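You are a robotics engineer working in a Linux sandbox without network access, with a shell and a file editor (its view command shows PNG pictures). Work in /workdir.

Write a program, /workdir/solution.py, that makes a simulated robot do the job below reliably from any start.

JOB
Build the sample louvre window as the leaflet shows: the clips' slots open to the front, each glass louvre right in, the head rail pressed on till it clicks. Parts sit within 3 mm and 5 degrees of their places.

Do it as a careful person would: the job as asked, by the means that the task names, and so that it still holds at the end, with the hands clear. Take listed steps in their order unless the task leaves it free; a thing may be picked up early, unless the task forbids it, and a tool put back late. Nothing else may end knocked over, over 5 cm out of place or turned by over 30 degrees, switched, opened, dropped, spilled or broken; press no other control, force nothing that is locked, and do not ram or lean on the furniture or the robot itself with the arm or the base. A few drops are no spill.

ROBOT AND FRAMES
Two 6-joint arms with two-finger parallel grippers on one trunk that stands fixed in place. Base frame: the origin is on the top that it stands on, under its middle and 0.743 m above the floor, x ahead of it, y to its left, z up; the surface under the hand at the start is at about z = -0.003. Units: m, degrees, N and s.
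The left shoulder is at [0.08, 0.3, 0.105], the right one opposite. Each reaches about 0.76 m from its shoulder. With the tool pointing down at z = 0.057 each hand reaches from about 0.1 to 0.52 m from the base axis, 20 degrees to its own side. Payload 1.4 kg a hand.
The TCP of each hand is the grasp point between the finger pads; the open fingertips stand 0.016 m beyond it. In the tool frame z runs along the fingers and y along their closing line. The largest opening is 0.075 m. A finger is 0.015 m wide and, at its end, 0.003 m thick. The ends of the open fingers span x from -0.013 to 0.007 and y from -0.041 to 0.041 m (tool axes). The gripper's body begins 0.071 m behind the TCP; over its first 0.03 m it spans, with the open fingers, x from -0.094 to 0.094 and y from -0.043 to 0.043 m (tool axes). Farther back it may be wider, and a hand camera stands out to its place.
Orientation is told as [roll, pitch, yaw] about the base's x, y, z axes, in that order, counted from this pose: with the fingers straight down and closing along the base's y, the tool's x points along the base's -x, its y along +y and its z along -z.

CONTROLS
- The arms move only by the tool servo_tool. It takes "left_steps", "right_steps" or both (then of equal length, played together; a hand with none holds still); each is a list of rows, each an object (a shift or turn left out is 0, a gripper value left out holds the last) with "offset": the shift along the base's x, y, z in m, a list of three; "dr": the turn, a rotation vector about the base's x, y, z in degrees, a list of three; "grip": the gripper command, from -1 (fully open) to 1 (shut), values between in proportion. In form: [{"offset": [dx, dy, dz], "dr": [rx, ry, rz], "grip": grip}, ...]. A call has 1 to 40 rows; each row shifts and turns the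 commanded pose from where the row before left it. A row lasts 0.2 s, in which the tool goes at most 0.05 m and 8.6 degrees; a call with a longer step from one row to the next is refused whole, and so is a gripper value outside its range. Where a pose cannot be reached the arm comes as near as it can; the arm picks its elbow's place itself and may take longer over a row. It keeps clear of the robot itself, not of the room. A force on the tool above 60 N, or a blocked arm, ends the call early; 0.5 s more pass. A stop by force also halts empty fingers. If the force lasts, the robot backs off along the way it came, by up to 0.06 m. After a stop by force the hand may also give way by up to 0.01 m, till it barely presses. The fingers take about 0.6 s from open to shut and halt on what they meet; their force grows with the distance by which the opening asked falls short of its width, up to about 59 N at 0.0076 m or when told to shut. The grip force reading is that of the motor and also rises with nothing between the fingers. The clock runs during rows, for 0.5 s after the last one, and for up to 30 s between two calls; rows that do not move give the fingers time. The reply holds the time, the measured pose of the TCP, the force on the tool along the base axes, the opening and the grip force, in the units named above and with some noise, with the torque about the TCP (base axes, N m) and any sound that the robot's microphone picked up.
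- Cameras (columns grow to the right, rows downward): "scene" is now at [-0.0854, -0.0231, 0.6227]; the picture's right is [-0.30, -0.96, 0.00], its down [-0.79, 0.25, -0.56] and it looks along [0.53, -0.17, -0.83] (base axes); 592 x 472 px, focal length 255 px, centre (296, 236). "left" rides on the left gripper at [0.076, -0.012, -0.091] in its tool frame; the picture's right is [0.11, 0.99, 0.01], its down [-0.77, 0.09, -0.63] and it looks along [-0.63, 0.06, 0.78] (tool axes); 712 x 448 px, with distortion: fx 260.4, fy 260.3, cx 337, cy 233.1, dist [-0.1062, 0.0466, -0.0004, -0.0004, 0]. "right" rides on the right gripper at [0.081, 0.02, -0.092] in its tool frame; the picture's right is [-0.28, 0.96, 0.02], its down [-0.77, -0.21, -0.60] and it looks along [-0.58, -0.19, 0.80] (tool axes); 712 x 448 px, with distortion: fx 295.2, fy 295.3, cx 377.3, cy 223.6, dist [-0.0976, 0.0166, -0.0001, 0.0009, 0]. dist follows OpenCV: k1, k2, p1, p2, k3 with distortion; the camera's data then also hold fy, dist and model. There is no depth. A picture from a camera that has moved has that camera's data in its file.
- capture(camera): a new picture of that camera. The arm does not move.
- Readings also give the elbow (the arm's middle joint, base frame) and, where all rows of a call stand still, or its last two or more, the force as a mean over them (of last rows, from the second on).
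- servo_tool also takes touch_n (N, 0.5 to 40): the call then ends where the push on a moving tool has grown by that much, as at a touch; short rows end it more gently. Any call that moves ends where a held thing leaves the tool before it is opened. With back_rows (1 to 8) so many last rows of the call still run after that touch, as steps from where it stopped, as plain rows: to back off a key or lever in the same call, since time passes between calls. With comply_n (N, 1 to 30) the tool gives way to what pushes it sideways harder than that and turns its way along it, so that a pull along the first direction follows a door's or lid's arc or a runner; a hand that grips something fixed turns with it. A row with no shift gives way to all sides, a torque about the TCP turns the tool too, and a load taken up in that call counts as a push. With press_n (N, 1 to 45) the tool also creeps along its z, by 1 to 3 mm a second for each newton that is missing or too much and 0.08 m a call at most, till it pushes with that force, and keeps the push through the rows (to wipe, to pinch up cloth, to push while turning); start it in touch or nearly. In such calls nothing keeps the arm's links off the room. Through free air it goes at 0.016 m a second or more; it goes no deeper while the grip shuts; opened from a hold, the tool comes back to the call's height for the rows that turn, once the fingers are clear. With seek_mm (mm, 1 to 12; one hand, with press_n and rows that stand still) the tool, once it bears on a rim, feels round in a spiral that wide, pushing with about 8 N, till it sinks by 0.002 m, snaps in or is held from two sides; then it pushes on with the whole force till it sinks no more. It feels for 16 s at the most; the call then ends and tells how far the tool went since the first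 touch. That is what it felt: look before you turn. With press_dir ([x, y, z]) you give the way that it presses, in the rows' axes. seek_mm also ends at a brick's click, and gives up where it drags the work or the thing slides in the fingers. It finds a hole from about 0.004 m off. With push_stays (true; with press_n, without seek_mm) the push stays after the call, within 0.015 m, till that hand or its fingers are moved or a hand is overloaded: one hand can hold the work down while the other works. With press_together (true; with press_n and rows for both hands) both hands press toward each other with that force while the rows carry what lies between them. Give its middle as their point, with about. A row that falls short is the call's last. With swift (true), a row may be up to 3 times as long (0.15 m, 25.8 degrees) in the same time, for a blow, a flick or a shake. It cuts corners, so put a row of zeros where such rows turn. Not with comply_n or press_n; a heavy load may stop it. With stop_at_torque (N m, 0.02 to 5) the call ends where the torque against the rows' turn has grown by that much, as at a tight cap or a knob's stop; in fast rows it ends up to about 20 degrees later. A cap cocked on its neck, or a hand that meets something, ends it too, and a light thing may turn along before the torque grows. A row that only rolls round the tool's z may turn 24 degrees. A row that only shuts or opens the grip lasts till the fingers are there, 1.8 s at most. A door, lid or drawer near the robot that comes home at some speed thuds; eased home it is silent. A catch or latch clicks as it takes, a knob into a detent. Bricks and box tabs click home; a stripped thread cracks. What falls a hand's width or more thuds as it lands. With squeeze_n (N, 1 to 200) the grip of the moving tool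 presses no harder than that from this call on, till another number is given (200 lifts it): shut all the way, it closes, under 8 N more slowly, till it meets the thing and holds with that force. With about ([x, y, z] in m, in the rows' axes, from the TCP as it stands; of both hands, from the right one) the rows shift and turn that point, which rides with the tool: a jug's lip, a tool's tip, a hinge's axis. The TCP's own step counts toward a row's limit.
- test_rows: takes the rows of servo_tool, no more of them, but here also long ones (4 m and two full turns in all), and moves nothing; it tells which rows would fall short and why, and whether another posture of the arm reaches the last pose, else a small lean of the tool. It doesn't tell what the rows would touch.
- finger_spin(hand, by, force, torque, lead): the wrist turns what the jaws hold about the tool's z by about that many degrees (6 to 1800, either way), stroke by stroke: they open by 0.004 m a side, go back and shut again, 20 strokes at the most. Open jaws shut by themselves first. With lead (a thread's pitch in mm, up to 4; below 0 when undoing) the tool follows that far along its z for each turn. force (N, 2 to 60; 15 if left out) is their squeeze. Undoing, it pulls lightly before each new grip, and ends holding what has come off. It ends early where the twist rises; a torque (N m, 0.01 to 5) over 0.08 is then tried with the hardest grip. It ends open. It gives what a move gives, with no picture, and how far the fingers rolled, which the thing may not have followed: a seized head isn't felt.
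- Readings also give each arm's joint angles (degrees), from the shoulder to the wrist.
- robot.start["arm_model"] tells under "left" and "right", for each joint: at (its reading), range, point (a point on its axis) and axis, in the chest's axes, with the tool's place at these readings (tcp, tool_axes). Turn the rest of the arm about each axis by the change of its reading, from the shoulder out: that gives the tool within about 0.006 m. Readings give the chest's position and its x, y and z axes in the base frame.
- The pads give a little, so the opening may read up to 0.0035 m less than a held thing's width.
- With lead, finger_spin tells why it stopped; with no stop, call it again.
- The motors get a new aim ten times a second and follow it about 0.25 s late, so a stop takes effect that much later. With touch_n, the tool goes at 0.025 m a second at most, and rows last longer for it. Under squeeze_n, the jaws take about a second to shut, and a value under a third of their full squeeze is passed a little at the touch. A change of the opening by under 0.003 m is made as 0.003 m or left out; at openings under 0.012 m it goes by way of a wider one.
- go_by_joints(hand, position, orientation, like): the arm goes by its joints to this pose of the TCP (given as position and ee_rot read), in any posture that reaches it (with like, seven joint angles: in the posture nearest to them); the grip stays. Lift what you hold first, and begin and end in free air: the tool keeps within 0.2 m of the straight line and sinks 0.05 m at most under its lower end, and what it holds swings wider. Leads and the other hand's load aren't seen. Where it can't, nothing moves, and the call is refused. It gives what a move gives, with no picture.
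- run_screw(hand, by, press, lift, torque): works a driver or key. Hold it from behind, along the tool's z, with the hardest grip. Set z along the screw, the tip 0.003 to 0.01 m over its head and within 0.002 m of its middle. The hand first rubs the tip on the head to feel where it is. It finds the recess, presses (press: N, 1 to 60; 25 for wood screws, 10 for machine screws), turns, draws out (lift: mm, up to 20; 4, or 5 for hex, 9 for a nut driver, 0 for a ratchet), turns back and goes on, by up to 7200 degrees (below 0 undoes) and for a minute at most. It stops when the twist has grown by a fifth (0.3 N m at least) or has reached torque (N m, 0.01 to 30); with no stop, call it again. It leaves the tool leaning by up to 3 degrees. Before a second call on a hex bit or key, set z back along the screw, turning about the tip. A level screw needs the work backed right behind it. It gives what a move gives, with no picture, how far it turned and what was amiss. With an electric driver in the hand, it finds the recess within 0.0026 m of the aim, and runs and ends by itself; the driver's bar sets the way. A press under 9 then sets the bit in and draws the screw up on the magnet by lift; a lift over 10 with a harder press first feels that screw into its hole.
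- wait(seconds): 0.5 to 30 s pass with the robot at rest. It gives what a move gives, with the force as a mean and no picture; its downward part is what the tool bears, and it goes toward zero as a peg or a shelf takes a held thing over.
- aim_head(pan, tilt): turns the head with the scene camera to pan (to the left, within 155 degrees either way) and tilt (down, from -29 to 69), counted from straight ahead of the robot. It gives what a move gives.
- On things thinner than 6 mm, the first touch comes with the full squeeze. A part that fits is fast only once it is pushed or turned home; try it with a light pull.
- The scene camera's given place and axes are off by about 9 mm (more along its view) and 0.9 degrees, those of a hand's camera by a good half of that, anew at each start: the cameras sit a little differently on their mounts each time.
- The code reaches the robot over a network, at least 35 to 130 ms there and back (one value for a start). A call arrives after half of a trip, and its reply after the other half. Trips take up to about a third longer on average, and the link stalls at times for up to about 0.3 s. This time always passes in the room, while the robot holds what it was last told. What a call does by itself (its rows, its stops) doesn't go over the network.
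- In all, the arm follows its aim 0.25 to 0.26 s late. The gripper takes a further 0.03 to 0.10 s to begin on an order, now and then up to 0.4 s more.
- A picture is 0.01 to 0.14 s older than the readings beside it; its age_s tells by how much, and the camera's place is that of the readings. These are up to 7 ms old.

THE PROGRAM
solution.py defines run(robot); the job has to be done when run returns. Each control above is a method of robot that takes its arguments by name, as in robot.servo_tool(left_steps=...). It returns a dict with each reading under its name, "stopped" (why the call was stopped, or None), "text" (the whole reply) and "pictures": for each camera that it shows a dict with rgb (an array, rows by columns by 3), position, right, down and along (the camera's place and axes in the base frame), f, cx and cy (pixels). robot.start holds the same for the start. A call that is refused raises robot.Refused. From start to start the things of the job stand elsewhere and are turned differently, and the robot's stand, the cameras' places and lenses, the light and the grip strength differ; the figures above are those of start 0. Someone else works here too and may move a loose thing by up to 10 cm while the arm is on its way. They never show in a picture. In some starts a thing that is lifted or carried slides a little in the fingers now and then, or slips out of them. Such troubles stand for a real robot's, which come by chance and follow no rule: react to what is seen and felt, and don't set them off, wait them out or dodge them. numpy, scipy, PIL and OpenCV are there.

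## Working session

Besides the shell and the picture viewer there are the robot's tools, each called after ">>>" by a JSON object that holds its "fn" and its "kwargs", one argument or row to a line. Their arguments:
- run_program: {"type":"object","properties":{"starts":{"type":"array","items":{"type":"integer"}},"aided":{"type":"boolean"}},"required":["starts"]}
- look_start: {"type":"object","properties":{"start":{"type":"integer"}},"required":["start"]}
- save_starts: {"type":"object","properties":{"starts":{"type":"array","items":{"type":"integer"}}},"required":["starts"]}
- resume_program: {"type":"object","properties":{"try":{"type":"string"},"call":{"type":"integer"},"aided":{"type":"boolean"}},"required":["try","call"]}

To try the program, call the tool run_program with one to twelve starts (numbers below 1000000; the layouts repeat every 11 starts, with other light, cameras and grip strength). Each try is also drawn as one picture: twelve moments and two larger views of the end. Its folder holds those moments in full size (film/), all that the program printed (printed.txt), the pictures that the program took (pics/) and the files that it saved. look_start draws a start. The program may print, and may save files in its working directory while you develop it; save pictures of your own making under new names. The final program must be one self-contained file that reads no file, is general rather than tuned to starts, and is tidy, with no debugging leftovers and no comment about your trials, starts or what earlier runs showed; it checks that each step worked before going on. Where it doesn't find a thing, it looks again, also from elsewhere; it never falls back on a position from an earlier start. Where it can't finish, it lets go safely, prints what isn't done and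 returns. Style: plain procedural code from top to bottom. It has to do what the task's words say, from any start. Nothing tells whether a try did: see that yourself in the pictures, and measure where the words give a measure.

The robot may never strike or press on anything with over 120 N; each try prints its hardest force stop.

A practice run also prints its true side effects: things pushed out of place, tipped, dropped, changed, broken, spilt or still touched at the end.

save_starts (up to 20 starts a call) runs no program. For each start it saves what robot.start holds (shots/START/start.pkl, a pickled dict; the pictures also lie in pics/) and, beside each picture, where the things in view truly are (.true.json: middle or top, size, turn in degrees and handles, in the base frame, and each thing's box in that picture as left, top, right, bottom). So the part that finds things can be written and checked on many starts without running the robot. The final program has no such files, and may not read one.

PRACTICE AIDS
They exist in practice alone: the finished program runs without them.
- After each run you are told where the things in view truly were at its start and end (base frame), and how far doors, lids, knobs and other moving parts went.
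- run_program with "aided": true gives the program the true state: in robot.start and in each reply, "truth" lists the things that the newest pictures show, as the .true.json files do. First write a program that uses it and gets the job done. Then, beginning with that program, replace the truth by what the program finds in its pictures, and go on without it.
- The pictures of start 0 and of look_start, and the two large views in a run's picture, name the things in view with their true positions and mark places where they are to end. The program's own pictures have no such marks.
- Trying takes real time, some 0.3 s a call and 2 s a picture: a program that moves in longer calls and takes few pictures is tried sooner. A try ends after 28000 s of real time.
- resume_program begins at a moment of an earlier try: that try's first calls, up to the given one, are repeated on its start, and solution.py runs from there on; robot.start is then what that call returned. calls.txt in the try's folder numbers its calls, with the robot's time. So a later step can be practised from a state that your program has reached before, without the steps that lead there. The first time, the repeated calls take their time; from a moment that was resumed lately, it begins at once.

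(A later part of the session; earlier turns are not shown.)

View /workdir/runs/081_start162/film.png

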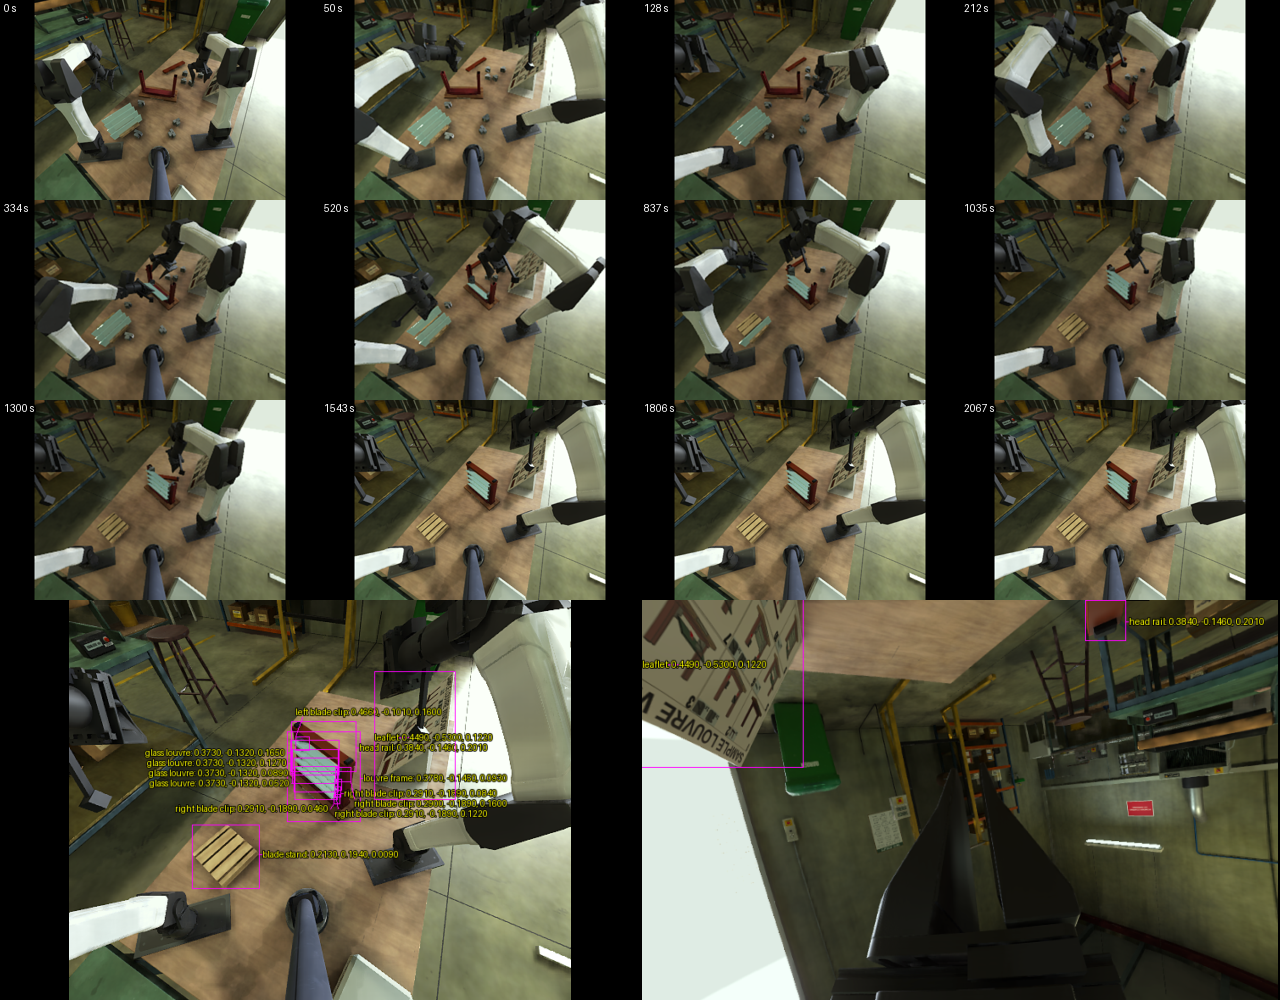

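```bash
cd /workdir && ls runs/081_start162/film; ls runs/081_start162/pics | grep png | sort -n | tail -60 | tr '\n' ' '; sed -n 600,700p runs/081_start162/calls.txt | tr '\n' ';'; cat dev/mont.py
```

```text
00_0s.png
01_50s.png
02_128s.png
03_212s.png
04_334s.png
05_520s.png
06_837s.png
07_1035s.png
08_1300s.png
09_1543s.png
10_1806s.png
11_2067s.png
647_right.png 649_right.png 652_right.png 658_left.png 659_right.png 662_right.png 665_right.png 671_left.png 672_right.png 674_right.png 677_right.png 681_right.png 684_right.png 689_right.png 692_right.png 697_right.png 700_left.png 701_right.png 702_left.png 704_right.png 705_left.png 708_right.png 709_left.png 717_left.png 720_right.png 741_right.png 761_right.png 781_right.png 804_left.png 805_right.png 808_scene.png 810_left.png 814_right.png 835_right.png 856_right.png 877_right.png 899_left.png 900_right.png 903_scene.png 905_right.png 909_right.png 930_right.png 951_right.png 972_right.png 993_left.png 994_right.png 997_scene.png 999_right.png 1003_right.png 1025_right.png 1045_right.png 1068_right.png 1090_left.png 1091_right.png 1094_scene.png 1096_right.png 1100_right.png 1121_right.png 1141_right.png 1162_right.png 600 1288.4 s servo_tool;601 1291.6 s servo_tool;602 1292.4 s servo_tool;603 1294.2 s servo_tool;604 1294.3 s capture;605 1294.5 s capture;606 1300.1 s servo_tool;607 1300.2 s capture;608 1331.0 s servo_tool;609 1335.0 s servo_tool;610 1335.0 s capture;611 1337.4 s servo_tool;612 1338.1 s servo_tool;613 1343.8 s servo_tool;614 1344.5 s servo_tool;615 1346.3 s servo_tool;616 1346.4 s capture;617 1346.8 s capture;618 1352.9 s servo_tool;619 1353.0 s capture;620 1358.5 s servo_tool;621 1362.5 s servo_tool;622 1362.5 s capture;623 1364.9 s servo_tool;624 1366.3 s servo_tool;625 1368.2 s servo_tool;626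 1368.2 s capture;627 1372.4 s servo_tool;628 1372.5 s capture;629 1374.2 s servo_tool;630 1375.2 s servo_tool;631 1376.2 s servo_tool;632 1377.8 s servo_tool;633 1377.8 s capture;634 1379.0 s servo_tool;635 1383.2 s servo_tool;636 1383.3 s capture;637 1385.6 s servo_tool;638 1386.6 s servo_tool;639 1387.6 s servo_tool;640 1389.2 s servo_tool;641 1389.2 s capture;642 1393.7 s servo_tool;643 1397.1 s servo_tool;644 1397.2 s capture;645 1397.5 s capture;646 1397.9 s capture;647 1399.7 s servo_tool;648 1399.8 s capture;649 1400.3 s capture;650 1401.7 s servo_tool;651 1409.2 s servo_tool;652 1409.2 s capture;653 1409.6 s capture;654 1411.2 s servo_tool;655 1412.4 s servo_tool;656 1413.6 s servo_tool;657 1415.0 s servo_tool;658 1416.0 s servo_tool;659 1417.0 s servo_tool;660 1419.0 s servo_tool;661 1419.0 s capture;662 1422.9 s servo_tool;663 1425.5 s servo_tool;664 1425.6 s capture;665 1427.1 s servo_tool;666 1429.3 s servo_tool;667 1430.5 s servo_tool;668 1431.6 s servo_tool;669 1432.8 s servo_tool;670 1434.0 s servo_tool;671 1435.2 s servo_tool;672 1436.4 s servo_tool;673 1437.6 s servo_tool;674 1438.8 s servo_tool;675 1439.9 s servo_tool;676 1441.1 s servo_tool;677 1442.3 s servo_tool;678 1443.5 s servo_tool;679 1444.7 s servo_tool;680 1445.9 s servo_tool;681 1449.5 s servo_tool;682 1451.3 s servo_tool;683 1453.3 s servo_tool;684 1453.3 s capture;685 1454.4 s servo_tool;686 1456.6 s servo_tool;687 1457.8 s servo_tool;688 1459.0 s servo_tool;689 1460.2 s servo_tool;690 1461.4 s servo_tool;691 1462.6 s servo_tool;692 1463.8 s servo_tool;693 1465.0 s servo_tool;694 1466.2 s servo_tool;695 1467.3 s servo_tool;696 1468.5 s servo_tool;697 1469.7 s servo_tool;698 1470.9 s servo_tool;699 1472.1 s servo_tool;700 1473.3 s servo_tool;import sys,cv2,numpy as np
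# usage: mont.py out cols scale rot180 files...
out,cols,sc,rot=sys.argv[1],int(sys.argv[2]),float(sys.argv[3]),int(sys.argv[4])
ims=[]
for f in sys.argv[5:]:
    i=cv2.imread(f)
    if rot and 'scene' not in f:i=i[::-1,::-1].copy()
    i=cv2.resize(i,None,fx=sc,fy=sc,interpolation=cv2.INTER_CUBIC if sc>1 else cv2.INTER_AREA)
    cv2.putText(i,f.split('/')[-1][:-4],(3,12),0,.4,(0,255,255),1)
    ims.append(i)
H=max(i.shape[0] for i in ims);W=max(i.shape[1] for i in ims)
rows=-(-len(ims)//cols);M=np.zeros((rows*H,cols*W,3),np.uint8)
for k,i in enumerate(ims):M[k//cols*H:k//cols*H+i.shape[0],k%cols*W:k%cols*W+i.shape[1]]=i
cv2.imwrite(out,M)
```

```bash
cd /workdir/runs/081_start162/pics && python ../../../dev/mont.py /workdir/dev/a.png 2 1.0 0 700_left.png 701_right.png 702_left.png 704_right.png 705_left.png 708_right.png 709_left.png 717_left.png
```

```text
(no output)
```

View /workdir/dev/a.png

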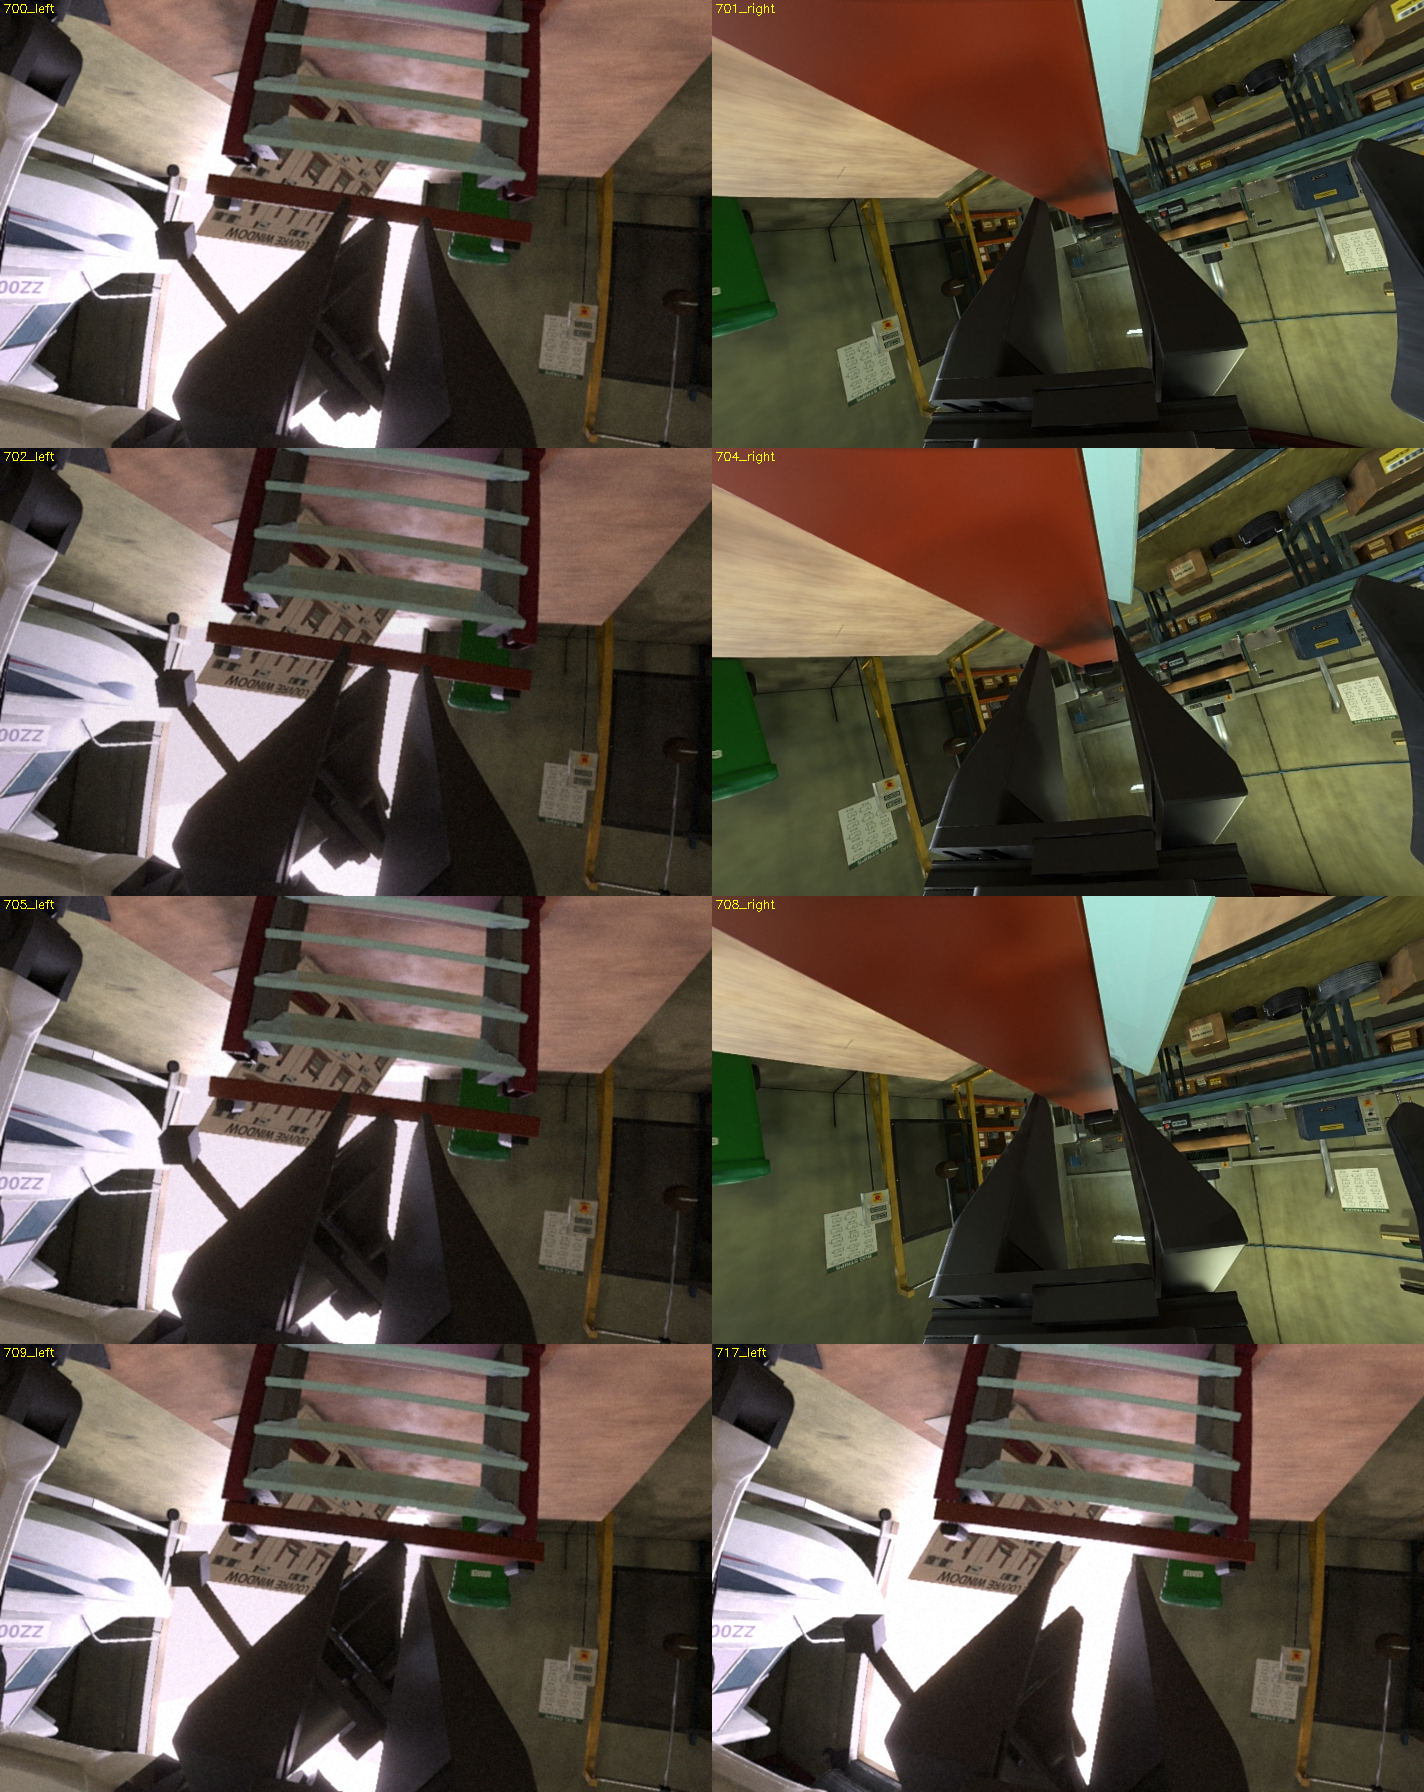

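```bash
cd /workdir && cat src/f.py | sed -n 1,420p
```

```text
# ------------------------------------------------------------------ picking and placing


def width_across(thing, grip):
    """Width of a thing between the fingers."""
    body = grid(*thing.kind.hull[-1].reshape(3, 2))
    return np.ptp(body @ grip[:3, 1]) * size()


def opening_for(thing, grip):
    return min(75, width_across(thing, grip) + 22)


def scaled(m):
    m = np.array(m)
    m[..., :3, 3] *= size()
    return m


def before(arm, m, distance=45):
    """Where the tool stands before it goes in to grip; high up, the wrist has to lean outward."""
    m = pose(Z * distance / 2) @ m @ pose(-Z * distance * 0.7)
    for _ in range(distance // 15):
        q = solve(arm, m)
        lean = np.clip(q[..., 3:4] - 82, 0, 8) * -0.8
        m = plus(m, np.concatenate([0 * q[..., :3], apply(spin(Z, q[..., 0]), Y) * lean], -1))
    return m


def untried(arm, poses):
    """Which of these tool poses are unlike all at which a grip has failed."""
    return np.all([abs(solve(arm, poses) - q).max(1) > 7 for q in arm.failed], 0)


def ease(arm, thing, at, grips):
    """Free space for each grip on a thing at that pose; below zero if it can't be had."""
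    poses = at @ grips
    gap = np.full(len(poses), -1.0)
    i = np.flatnonzero((poses[:, 2, 2] < -0.4) & among(held(arm), (None, thing)))
    for back in (0, 45):
        i = i[leeway(solve(arm, before(arm, poses[i], back))) > 3] if len(i) else i
    gap[i] = 20
    for back in (0, 22, 45):
        if len(i):
            free = clearance(arm, solve(arm, before(arm, poses[i], back)), opening_for(thing, grips[0]), [thing])
            gap[i] = np.minimum(gap[i], free - 2)
            i = i[gap[i] > 0]
    return np.where(untried(arm, poses), gap, -1)


def check(arm, thing, sigmas=None):
    """Takes a picture with a hand that is at a thing, and says whether that is where it should be."""
    return observe(take(arm), thing, SLIP if is_arm(thing.on) else loose(4, 3) if sigmas is None else sigmas, True)


SLIP = np.array([3, 0.5, 3, 1, 6, 1])


def holds(arm, thing):
    return abs(arm.width - width_across(thing, inv(thing.pose))) < 4


def above(arm, m):
    """Where the tool takes a thing that it lifts: straight up, if it can."""
    return pose(Z * 40) @ m if leeway(solve(arm, pose(Z * 40) @ m)) > 3 else before(arm, m)


def approach(arm, thing, grip, opening):
    """Takes the empty hand to a grip. False if there is no way or the thing isn't there."""
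    set_opening(arm, opening)
    target = place(thing) @ grip
    if not travel(arm, solve(arm, before(arm, target))):
        return False
    if not check(arm, thing):
        search(thing)
        if norm(minus(place(thing) @ grip, target)) < 6:  # it is there, but can't be made out from this grip
            arm.failed.append(solve(arm, target))
        return False
    target = place(thing) @ grip
    glide(arm, before(arm, target, 22), target, step=12)
    settle(arm, target, 2.5, 2)
    if norm(minus(target, tool(arm))) < 9:
        return True
    print("short", minus(target, tool(arm)))  # dev
    arm.failed.append(solve(arm, target))
    glide(arm, before(arm, target), step=12)
    return False


def pick(arm, thing, grip):
    """Grips a thing and lifts it. False, with the hand empty, if that fails."""
    if not approach(arm, thing, grip, opening_for(thing, grip)):
        return False
    target, thing.home = place(thing) @ grip, (thing.on, inv(place(thing.on)) @ place(thing))
    set_opening(arm, 0)
    put(thing, arm, target @ inv(grip), (1.5, 1.5, 1.5, 1, 1.5, 1))
    thing.pose[1, 3] = inv(grip)[1, 3]
    note("picked", thing.kind.name, arm.width, minus(target, tool(arm)))  # dev
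    if holds(arm, thing) and thing is not W.frame:
        glide(arm, above(arm, target), step=10)
    if holds(arm, thing) and check(arm, thing):
        note("grip", minus(inv(tool(arm)) @ place(thing), inv(grip)))  # dev
        return True
    arm.failed.append(solve(arm, target))
    if holds(arm, thing):
        glide(arm, target, step=12)
    let_go(arm, thing, target @ inv(grip))
    return False


def carrying(arm, at):
    """The tool pose that brings what the hand holds to this pose."""
    return at @ inv(place(held(arm))) @ tool(arm)


def let_go(arm, thing, at):
    """Opens the hand on a thing that rests at that pose, backs off and sees where it is."""
    set_opening(arm, opening_for(thing, inv(thing.pose)))
    put(thing, thing.home[0], at, loose(3, 3))
    glide(arm, before(arm, tool(arm), 22), before(arm, tool(arm)), step=15)
    if not check(arm, thing, sigmas=loose(8, 10)):
        search(thing)


def set_down(arm, at):
    thing = held(arm)
    if not travel(arm, solve(arm, above(arm, carrying(arm, at)))):
        raise Trouble("no way to set down the " + thing.kind.name)
    check(arm, thing)
    glide(arm, pose(Z * 3) @ carrying(arm, at), step=12)
    settle(arm, carrying(arm, at), 1.5, 1)
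    let_go(arm, thing, at)


def free_spots(thing, avoid):
    """Places on the table with room for a thing, the handiest first, clear of these poses of the frame."""
    spots = grid(range(120, 640, 20), range(-560, 200, 20), 15)
    spots = spots[[cv2.pointPolygonTest(W.top, (x, y), True) > 30 for x, y, _ in spots]]
    gap = np.minimum(room(spots, 0, [thing], thing.kind.radius + 50), box_distance(PLATES, spots))
    for at in avoid:
        gap = np.minimum(gap, box_distance(FRAME.hull * size(), apply(inv(at), spots)) - 25)
    reach = norm((spots - W.right.shoulder)[:, :2], axis=1)
    cost, chosen = norm(spots - middle(thing), axis=1) / 12 + ((reach - 380) / 25) ** 2 - gap, []
    for i in np.argsort(cost):
        if gap[i] > 38 and all(norm(spots[i, :2] - c) > 60 for c in chosen):
            chosen.append(spots[i, :2])
    return chosen[:10]


def plan_move(thing, avoid):
    """First step (arm, grip, new pose) of the regrips that lead to one of the right hand's final grips."""
    grips, finals = scaled(thing.kind.grips), final_grips(thing.kind)
    bias = np.tile(np.linspace(0, 14, len(grips)), 2) + np.repeat([6, 0], len(grips))

    def options(at):
        return np.concatenate([ease(arm, thing, at, grips) for arm in W.arms])

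    now = options(place(thing))
    faces = thing.kind.faces[:1 if place(thing)[2, 2] > 0.9 else None]
    for spot in free_spots(thing, avoid) if now.max() > 0 else ():
        poses = np.concatenate([resting(thing.kind, spot, np.arange(0, 360, 20), face) for face in faces])
        value = np.array([ease(W.right, thing, at, finals).max() for at in poses])
        if value.max() <= 0:
            continue
        twist = [abs(solve(W.right, at @ finals)[:, 5]).min() for at in poses]
        value = np.where(value > 0, value - np.divide(twist, 8), -np.inf)
        table = np.array([options(at) for at in poses])
        table = np.where(table > 0, table / 2 - bias / 2 - 30, -np.inf)
        for _ in range(4):
            onward = table + value[:, None]
            value = np.maximum(value, (table + onward.max(0)).max(1))
        onward += np.where(now > 0, now - bias, -np.inf)
        if np.isfinite(onward.max()):
            i, j = np.unravel_index(onward.argmax(), onward.shape)
            return W.arms[j // len(grips)], grips[j % len(grips)], poses[i]
    return None


def shift(thing, avoid=()):
    """Sets a thing down where it is better to take. False if no hand can do that."""
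    move = plan_move(thing, avoid)
    if move:
        arm, grip, at = move
        note("shift", thing.kind.name, thing.number, arm.name, middle(thing), at[:2, 3], yaw_of(at))  # dev
        if pick(arm, thing, grip):
            set_down(arm, at)
        if arm is W.left:
            rest(arm)
    return bool(move)


def plan_rake(thing, pinch):
    """Tool poses that pull a thing toward the right shoulder as far as there is room, or None."""
    arm, ways = W.right, []
    top = apply(place(thing), thing.kind.corners * size())[:, 2].max()
    outward = spin(Z, np.degrees(np.arctan2(*(middle(thing) - arm.shoulder)[1::-1])))
    tilts, rolls = grid(range(20, 72, 3), (0, 12, -12) if pinch else (0, 30, -30, 60, -60)).T
    hands = np.concatenate([outward @ spin(Z, swing) @ spin(Y, 180 - tilts) @ spin(Z, rolls, -15 * Z)
                            for swing in (0, 20, -20)])
    for x, beyond, veer in grid((-95, 95) if thing is W.rail else 0, (7, 0, -7) if pinch else (34, 26, 18, 10),
                                (0, -15, 15, -30, 30, -45, 45)):
        tip = apply(place(thing), (thing.kind.middle + x * X) * size()) + apply(outward, beyond * X)
        tip[2] = top - 10 * pinch
        tips = apply(spin(Z, veer, tip) @ outward, grid(-np.arange(0, 200 if x else 100, 15), 0, 0))
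        free = (room(tips * (1, 1, 0), 30, [thing]) > 0) & (norm(tips - arm.shoulder, axis=1) > 440)
        tips = tips[:3 + np.cumprod(free[3:]).sum()]
        slack = np.min([leeway(solve(arm, before(arm, pose(tip) @ hands, d))) for d in (0, 45)], 0)
        for hand in hands[slack > 3]:
            q = solve(arm, pose(tips) @ hand)
            gaps = np.where(leeway(q) > 3, clearance(arm, q, 70 * pinch, [thing]), 0)
            count = np.cumprod(gaps > 4).sum()
            if count > 2:
                merit = count + beyond + gaps[:count].min() - norm(tip - arm.shoulder) / 40 - abs(veer) / 30
                ways.append((merit, pose(tips[:count]) @ hand))
                if gaps[:count].min() > 12:
                    break
    return max(ways, key=lambda way: way[0])[1] if ways else None


def rake(thing):
    """Pulls a thing nearer that lies too far off: pinched at its top, or else hooked by its far edge."""
    arm = W.right
    for pinch in (False,) if thing is W.rail else (True, False):
        way = plan_rake(thing, pinch) if norm(middle(thing) - arm.shoulder) > 460 else None
        if way is None:
            continue
        way = inv(place(thing)) @ way
        note("rake", thing.kind.name, pinch, middle(thing), len(way), way[0][:3, 3], solve(arm, place(thing) @ way[0]))  # dev
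        if approach(arm, thing, way[0], 70 * pinch):
            way = place(thing) @ way
            set_opening(arm, 0, squeeze_n=7)  # a hard pinch on its corners would shoot it away
            glide(arm, *(pose(Z * (0 if pinch else -14)) @ way), step=8)
            set_opening(arm, 75 * pinch, squeeze_n=200)
            put(thing, None, pose((way[-1] - way[0])[:3, 3] * (1 if pinch else 0.6)) @ place(thing), loose(9, 9))
            glide(arm, pose(Z * 12) @ way[-1], before(arm, way[-1]), step=15)
            search(thing)
        return True
    return False


def fetch(things):
    """Gets one of the things into the right hand with one of its final grips."""
    finals = final_grips(things[0].kind)
    for _ in range(12):
        if held(W.right):
            return held(W.right)
        gaps = np.array([ease(W.right, thing, place(thing), finals) for thing in things])
        if gaps.max() > 0:
            i, j = np.unravel_index(gaps.argmax(), gaps.shape)
            pick(W.right, things[i], finals[j])
        else:
            things.sort(key=lambda t: norm(middle(t) - W.right.shoulder))
            if not any(map(shift, things)) and not any(map(rake, things)):
                break
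    W.fallen.append(things[0])
    raise Trouble("can't get hold of a " + things[0].kind.name)


# ------------------------------------------------------------------ taking a louvre or the head rail


def way_in(arm, poses, opening):
    """Least free space on a straight way in to each of these tool poses; below zero if there is none."""
    gap = np.full(len(poses), 30.0)
    for back in (0, 10, 20, 35, 55):
        i = np.flatnonzero(gap > 0)
        if len(i):
            q = solve(arm, poses[i] @ pose(-back * Z))
            fine = leeway(q) > 4
            gap[i[~fine]] = -1
            if fine.any():
                gap[i[fine]] = np.minimum(gap[i[fine]], clearance(arm, q[fine], opening))
    return gap


def reach_in(arm, thing, grip, opening):
    """Takes the open fingers straight onto a thing, looking twice on the way."""
    set_opening(arm, opening)
    there = travel(arm, solve(arm, place(thing) @ grip @ pose(-55 * Z)))
    for back in (32, 0):
        if not there or not check(arm, thing):
            arm.failed.append(solve(arm, place(thing) @ grip))
            raise Trouble("the hand did not get to the " + thing.kind.name)
        target = place(thing) @ grip @ pose(-back * Z)
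        glide(arm, target, step=6)
        settle(arm, target, 1.5, 2)


def by_middle(grips):
    """Which of these grips hold a louvre by the middle of a long edge, as it has to be for the frame."""
    return (abs(grips[..., 0, 3]) < 25) & (abs(grips[..., 2, 2]) > 0.92)


def plan_scoop(louvre):
    """The best (arm, grip, slant of the fingers against that grip, opening) for a fallen louvre."""
    points = np.r_[grid((0, -45, 45, -86, 86), 0, (-26, 26)), grid((-89, 89), 0, 0)]
    faces = scaled(np.concatenate([grips_round(point, 0 * X, [0]) for point in points]))
    faces = faces[box_distance(LOUVRE.hull * size(), apply(faces, -17 * Z)) > 0]
    options = [(faces, slant, 22 + 0.35 * abs(slant)) for slant in (0, -12, 12, -24, 24, -34, 34)]
    if 70 * size() < 74.6:
        edges = np.concatenate([grips_round(x * X, 90 * X, [18]) for x in (-40, 40, -60, 60)])
        options.append((edges[abs(edges[:, 1, 2]) > 0.98], 0, 82))
    plans = []
    for arm, (grips, slant, opening) in itertools.product(W.arms, options):
        poses = place(louvre) @ slanted(grips, slant)
        gaps = way_in(arm, poses, opening)
        merits = np.minimum(gaps, 5) - abs(slant) / 12 + (2 if arm is W.right else 4 * by_middle(grips))
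        plans += [(merits[i], arm, grips[i], slant, opening) for i in np.flatnonzero((gaps > 1) & untried(arm, poses))]
    if not plans:
        raise Trouble("no hand can get at the fallen louvre")
    return max(plans, key=lambda plan: plan[0])[1:]


def slanted(grips, slant):
    return grips @ spin(X, slant, 4 * Z) @ pose(-4 * Z)


def scoop(louvre):
    """Picks up a fallen louvre: by its faces where it juts out, or else across its width."""
    arm, grip, slant, opening = plan_scoop(louvre)
    note("scoop", arm.name, grip[:3, 3], grip[:3, 2], slant, opening)  # dev
    W.fallen.append(louvre)
    if opening > 70:
        # One finger goes down beside an edge and slides up to it; that leaves the most room for the other.
        reach_in(arm, louvre, grip @ pose(-8 * Z), opening)
        touch, target = 35 * size() - 39.5, place(louvre) @ grip
        shifts = [(0, touch + 7, -5), (0, touch + 7, 3), (0, touch, 3), (0, touch, 8), (0, touch, 8), (0, -2, 6)]
        glide(arm, *(target @ spin(X, [5, 5, 5, 0, 0, 0], shifts)), step=2)
        set_opening(arm, 0)
    else:
        # Under a light squeeze, the louvre swings into line with the fingers as they rise.
        reach_in(arm, louvre, slanted(grip, slant), opening)
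        target = place(louvre) @ slanted(grip, slant)
        set_opening(arm, 0, squeeze_n=14)
        lowest = [apply(at, LOUVRE.corners * size())[:, 2].min() for at in (place(louvre), target @ inv(grip))]
        glide(arm, pose(Z * max(lowest[0] - lowest[1], 0)) @ target, step=5)
        set_opening(arm, 0, squeeze_n=200)
    arm.failed.append(solve(arm, target))
    note("scooped", arm.width, arm.force)  # dev
    if abs(arm.width - width_across(louvre, grip)) > 4:
        glide(arm, target, step=6)
        set_opening(arm, opening)
        glide(arm, target @ pose(-55 * Z), step=8)
        raise Trouble("the fingers missed the fallen louvre")
    put(W.fallen.pop(), arm, tool(arm) @ inv(grip), SLIP)
    glide(arm, above(arm, tool(arm)), step=6)
    check(arm, louvre)


def hand_over(thing, grips):
    """Passes a thing to the other hand, which takes it with one of these grips."""
    giver, taker, opening = thing.on, other_arm(thing.on), opening_for(thing, grips[0]) + 2
    grips = W.random.choice(grips, 20000)
    poses = pose(W.random.uniform((200, -40, 200), (420, 140, 400), (len(grips), 3)),
                 Rotation.random(len(grips), W.random).as_rotvec(degrees=True))
    giving, taking = solve(giver, carrying(giver, poses)), solve(taker, poses @ grips)
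    slack = np.minimum.reduce([leeway(giving), leeway(taking), giving[:, 1] + 45, taking[:, 1] + 45])
    rest(taker)
    set_opening(taker, opening)
    for i in np.argsort(-slack)[:200]:
        if (slack[i] > 4 and clearance(giver, giving[[i]])[0] > 25 and apart(giver, giving[i], taking[i]) > 6
                and way_in(taker, (poses @ grips)[[i]], opening)[0] > 20 and travel(giver, giving[i])):
            break
    else:
        raise Trouble("the hands can't meet to pass the " + thing.kind.name)
    note("hand_over", giver.name, poses[i][:3, 3], giving[i], taking[i], apart(giver, giving[i], taking[i]))  # dev
    check(giver, thing)
    reach_in(taker, thing, grips[i], opening)
    set_opening(taker, 0)
    if abs(taker.width - width_across(thing, grips[i])) < 3:
        put(thing, taker, tool(taker) @ inv(grips[i]), SLIP / 2)
    free = other_arm(thing.on)
    set_opening(free, free.width + 22)
    glide(free, tool(free) @ pose(-55 * Z), step=8)
    rest(free)
    check(thing.on, thing)


def take_louvre():
    """Gets a louvre into the left hand: first one that has fallen, else the next from the stand."""
    arm, grips = W.left, scaled(LOUVRE.grips)
    for _ in range(8):
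        louvre = held(arm) or held(W.right)
        if louvre and louvre.on is arm and by_middle(inv(place(louvre)) @ tool(arm)):
            return louvre
        if louvre:
            edges = scaled(spin(Y, 90, 62 * X)) @ grips if louvre.on is arm else grips
            hand_over(louvre, np.r_[edges, spin(Y, 180) @ edges])
            continue
        fallen = [t for t in spare(LOUVRE) if t.on is None]
        louvres = fallen or sorted(spare(LOUVRE), key=lambda t: middle(t)[1])
        gaps = np.array([ease(arm, t, place(t), grips) for t in louvres])
        i, j = np.unravel_index(np.minimum(gaps, 5).argmax(), gaps.shape)
        if gaps.max() > 0:
            pick(arm, louvres[i], grips[j])
        elif fallen:
            scoop(fallen[0])
    raise Trouble("can't get hold of a louvre")


def rail_ends(rolls, back, sides=(-1, 1)):
    """Grips near the head rail's ends: from underneath for a roll of 0, from a side for one of 90 degrees."""
    roll, side, tilt, flip = grid(rolls, sides, (40, 25, 55, 10, -5, -20), (0, 180)).T
    return scaled(spin(X, roll, np.outer(side, 78 * X) + 8 * Z) @ spin(Y, -side * tilt) @ spin(Z, flip, -back * Z))


def take_rail():
    """Gets the head rail into the right hand; if it has fallen over, by way of the left one."""
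    rail = W.rail
    if rail.on is None and place(rail)[2, 2] > 0.9:
        return fetch([rail])
    for arm, ends in itertools.product(W.arms, (rail_ends(0, 15), rail_ends((90, -90), 14), rail_ends((90, -90), 23))):
        gaps = ease(arm, rail, place(rail), ends)
        if rail.on is None and gaps.max() > 0:
            pick(arm, rail, ends[np.minimum(gaps, 3).argmax()])
    if rail.on is W.right:
        hand_over(rail, rail_ends(0, 10, -np.sign(inv(rail.pose)[0, 3])))
    if rail.on is W.left:
```

```bash
cd /workdir && ls runs/081_start162/pics | grep png | sort -n | awk -F_ '$1>500 && $1<700' | tr '\n' ' '; cat dev/rp.py
```

```text
505_right.png 508_left.png 509_right.png 510_left.png 512_right.png 513_left.png 516_right.png 517_left.png 522_left.png 526_left.png 530_left.png 534_right.png 535_left.png 536_right.png 538_left.png 539_right.png 545_left.png 546_right.png 548_left.png 549_right.png 553_right.png 557_right.png 564_left.png 565_right.png 567_right.png 570_right.png 576_left.png 577_right.png 579_right.png 582_right.png 585_right.png 591_left.png 592_right.png 594_right.png 597_right.png 606_left.png 607_right.png 609_right.png 611_right.png 614_right.png 621_left.png 622_right.png 624_right.png 627_right.png 633_left.png 634_right.png 636_right.png 640_right.png 646_left.png 647_right.png 649_right.png 652_right.png 658_left.png 659_right.png 662_right.png 665_right.png 671_left.png 672_right.png 674_right.png 677_right.png 681_right.png 684_right.png 689_right.png 692_right.png 697_right.png # replay(run, ck): continue a run offline from a checkpoint, with that run's own code (own=True) or the present one
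exec(open('/workdir/dev/env.py').read())
sys.path.insert(0,'/workdir/dev');import lg
class Re:
    fake=1;Refused=KeyError
    def __init__(s,run,n):s.all=lg.load(run);s.P=lg.pics(run);s.log=s.all[:n+1];s.start=s.all[0][2]
    def __getattr__(s,name):
        def f(**k):
            i=len(s.log)
            if i>=len(s.all) or i>s.until:raise End
            n,kk,r=s.all[i];assert n==name and kk.get('camera')==k.get('camera') and ('left_steps' in k)==('left_steps' in kk),(i,n,name);s.log.append(s.all[i])
            return {'pictures':{k['camera']:dict(r['pictures'][k['camera']],rgb=cv2.imread(s.P[i])[:,:,::-1].copy())}} if n=='capture' else r
        return f
def replay(run,ck,until=9999,own=True):
    import re
    if own:exec(open(f'runs/{run}/solution.py').read().split('# ---- dev wrapper')[0],globals());_KINDS.update({k.name:k for k in(FRAME,CLIP,LEFT_CLIP,RIGHT_CLIP,LOUVRE,RAIL,STAND,FULL_STAND,LEAFLET)})
    n=int(re.search(rf'@(\d+) CHECKPOINT {ck}\n',open(f'runs/{run}/out.txt').read())[1]) if ck else 0
    R=Re(run,n);R.until=until
    restore(R,f'runs/{run}/ck_{ck}.pkl') if ck else begin(R)
def goto(i):
    "follow the log's readings up to call i and take that picture"
    R=W.robot
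    while len(R.log)<i:
        n,k,r=R.all[len(R.log)];R.log.append(0)
        if n!='capture':
            for a in W.arms:moved(a,read_tool(r,a.name));a.width=r[a.name+'_width']*1e3
    return take(getattr(W,R.all[i][1]['camera'],None))
def resumed(run,ck,until=9999,own=True):
    "replay a resumed run; ck = path of the checkpoint it began from"
    if own:exec(open(f'runs/{run}/solution.py').read().split('# ---- dev wrapper')[0],globals());_KINDS.update({k.name:k for k in(FRAME,CLIP,LEFT_CLIP,RIGHT_CLIP,LOUVRE,RAIL,STAND,FULL_STAND,LEAFLET)})
    R=Re(run,0);R.until=until;restore(R,'runs/'+ck)
def show(calls,z=1):
    "draw the fit in observe() at these calls"
    ims={}
    def trace(shot,t,f,su):
        i=len(W.robot.log)-1
        if i in calls:
            im=ims.setdefault(i,draw(shot,z,[]))
            for u in outline(shot,f.pose,t.kind,in_view(shot,t,f.pose))[0]:cv2.circle(im,tuple(np.round((u+.5)*z-.5).astype(int).tolist()),1,(0,255,255),-1)
    globals()['trace']=trace;return ims
def dump(name):
    "save the present state as /workdir/ck_<name>.pkl"
    import re
    w=open('/workdir/dev/wrap.py').read();g=globals();old=g['checkpoint']
    exec(re.search(r'^def checkpoint.*\n(?: .*\n)*',w,re.M)[0],g);g['checkpoint'](name);g['checkpoint']=old
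```

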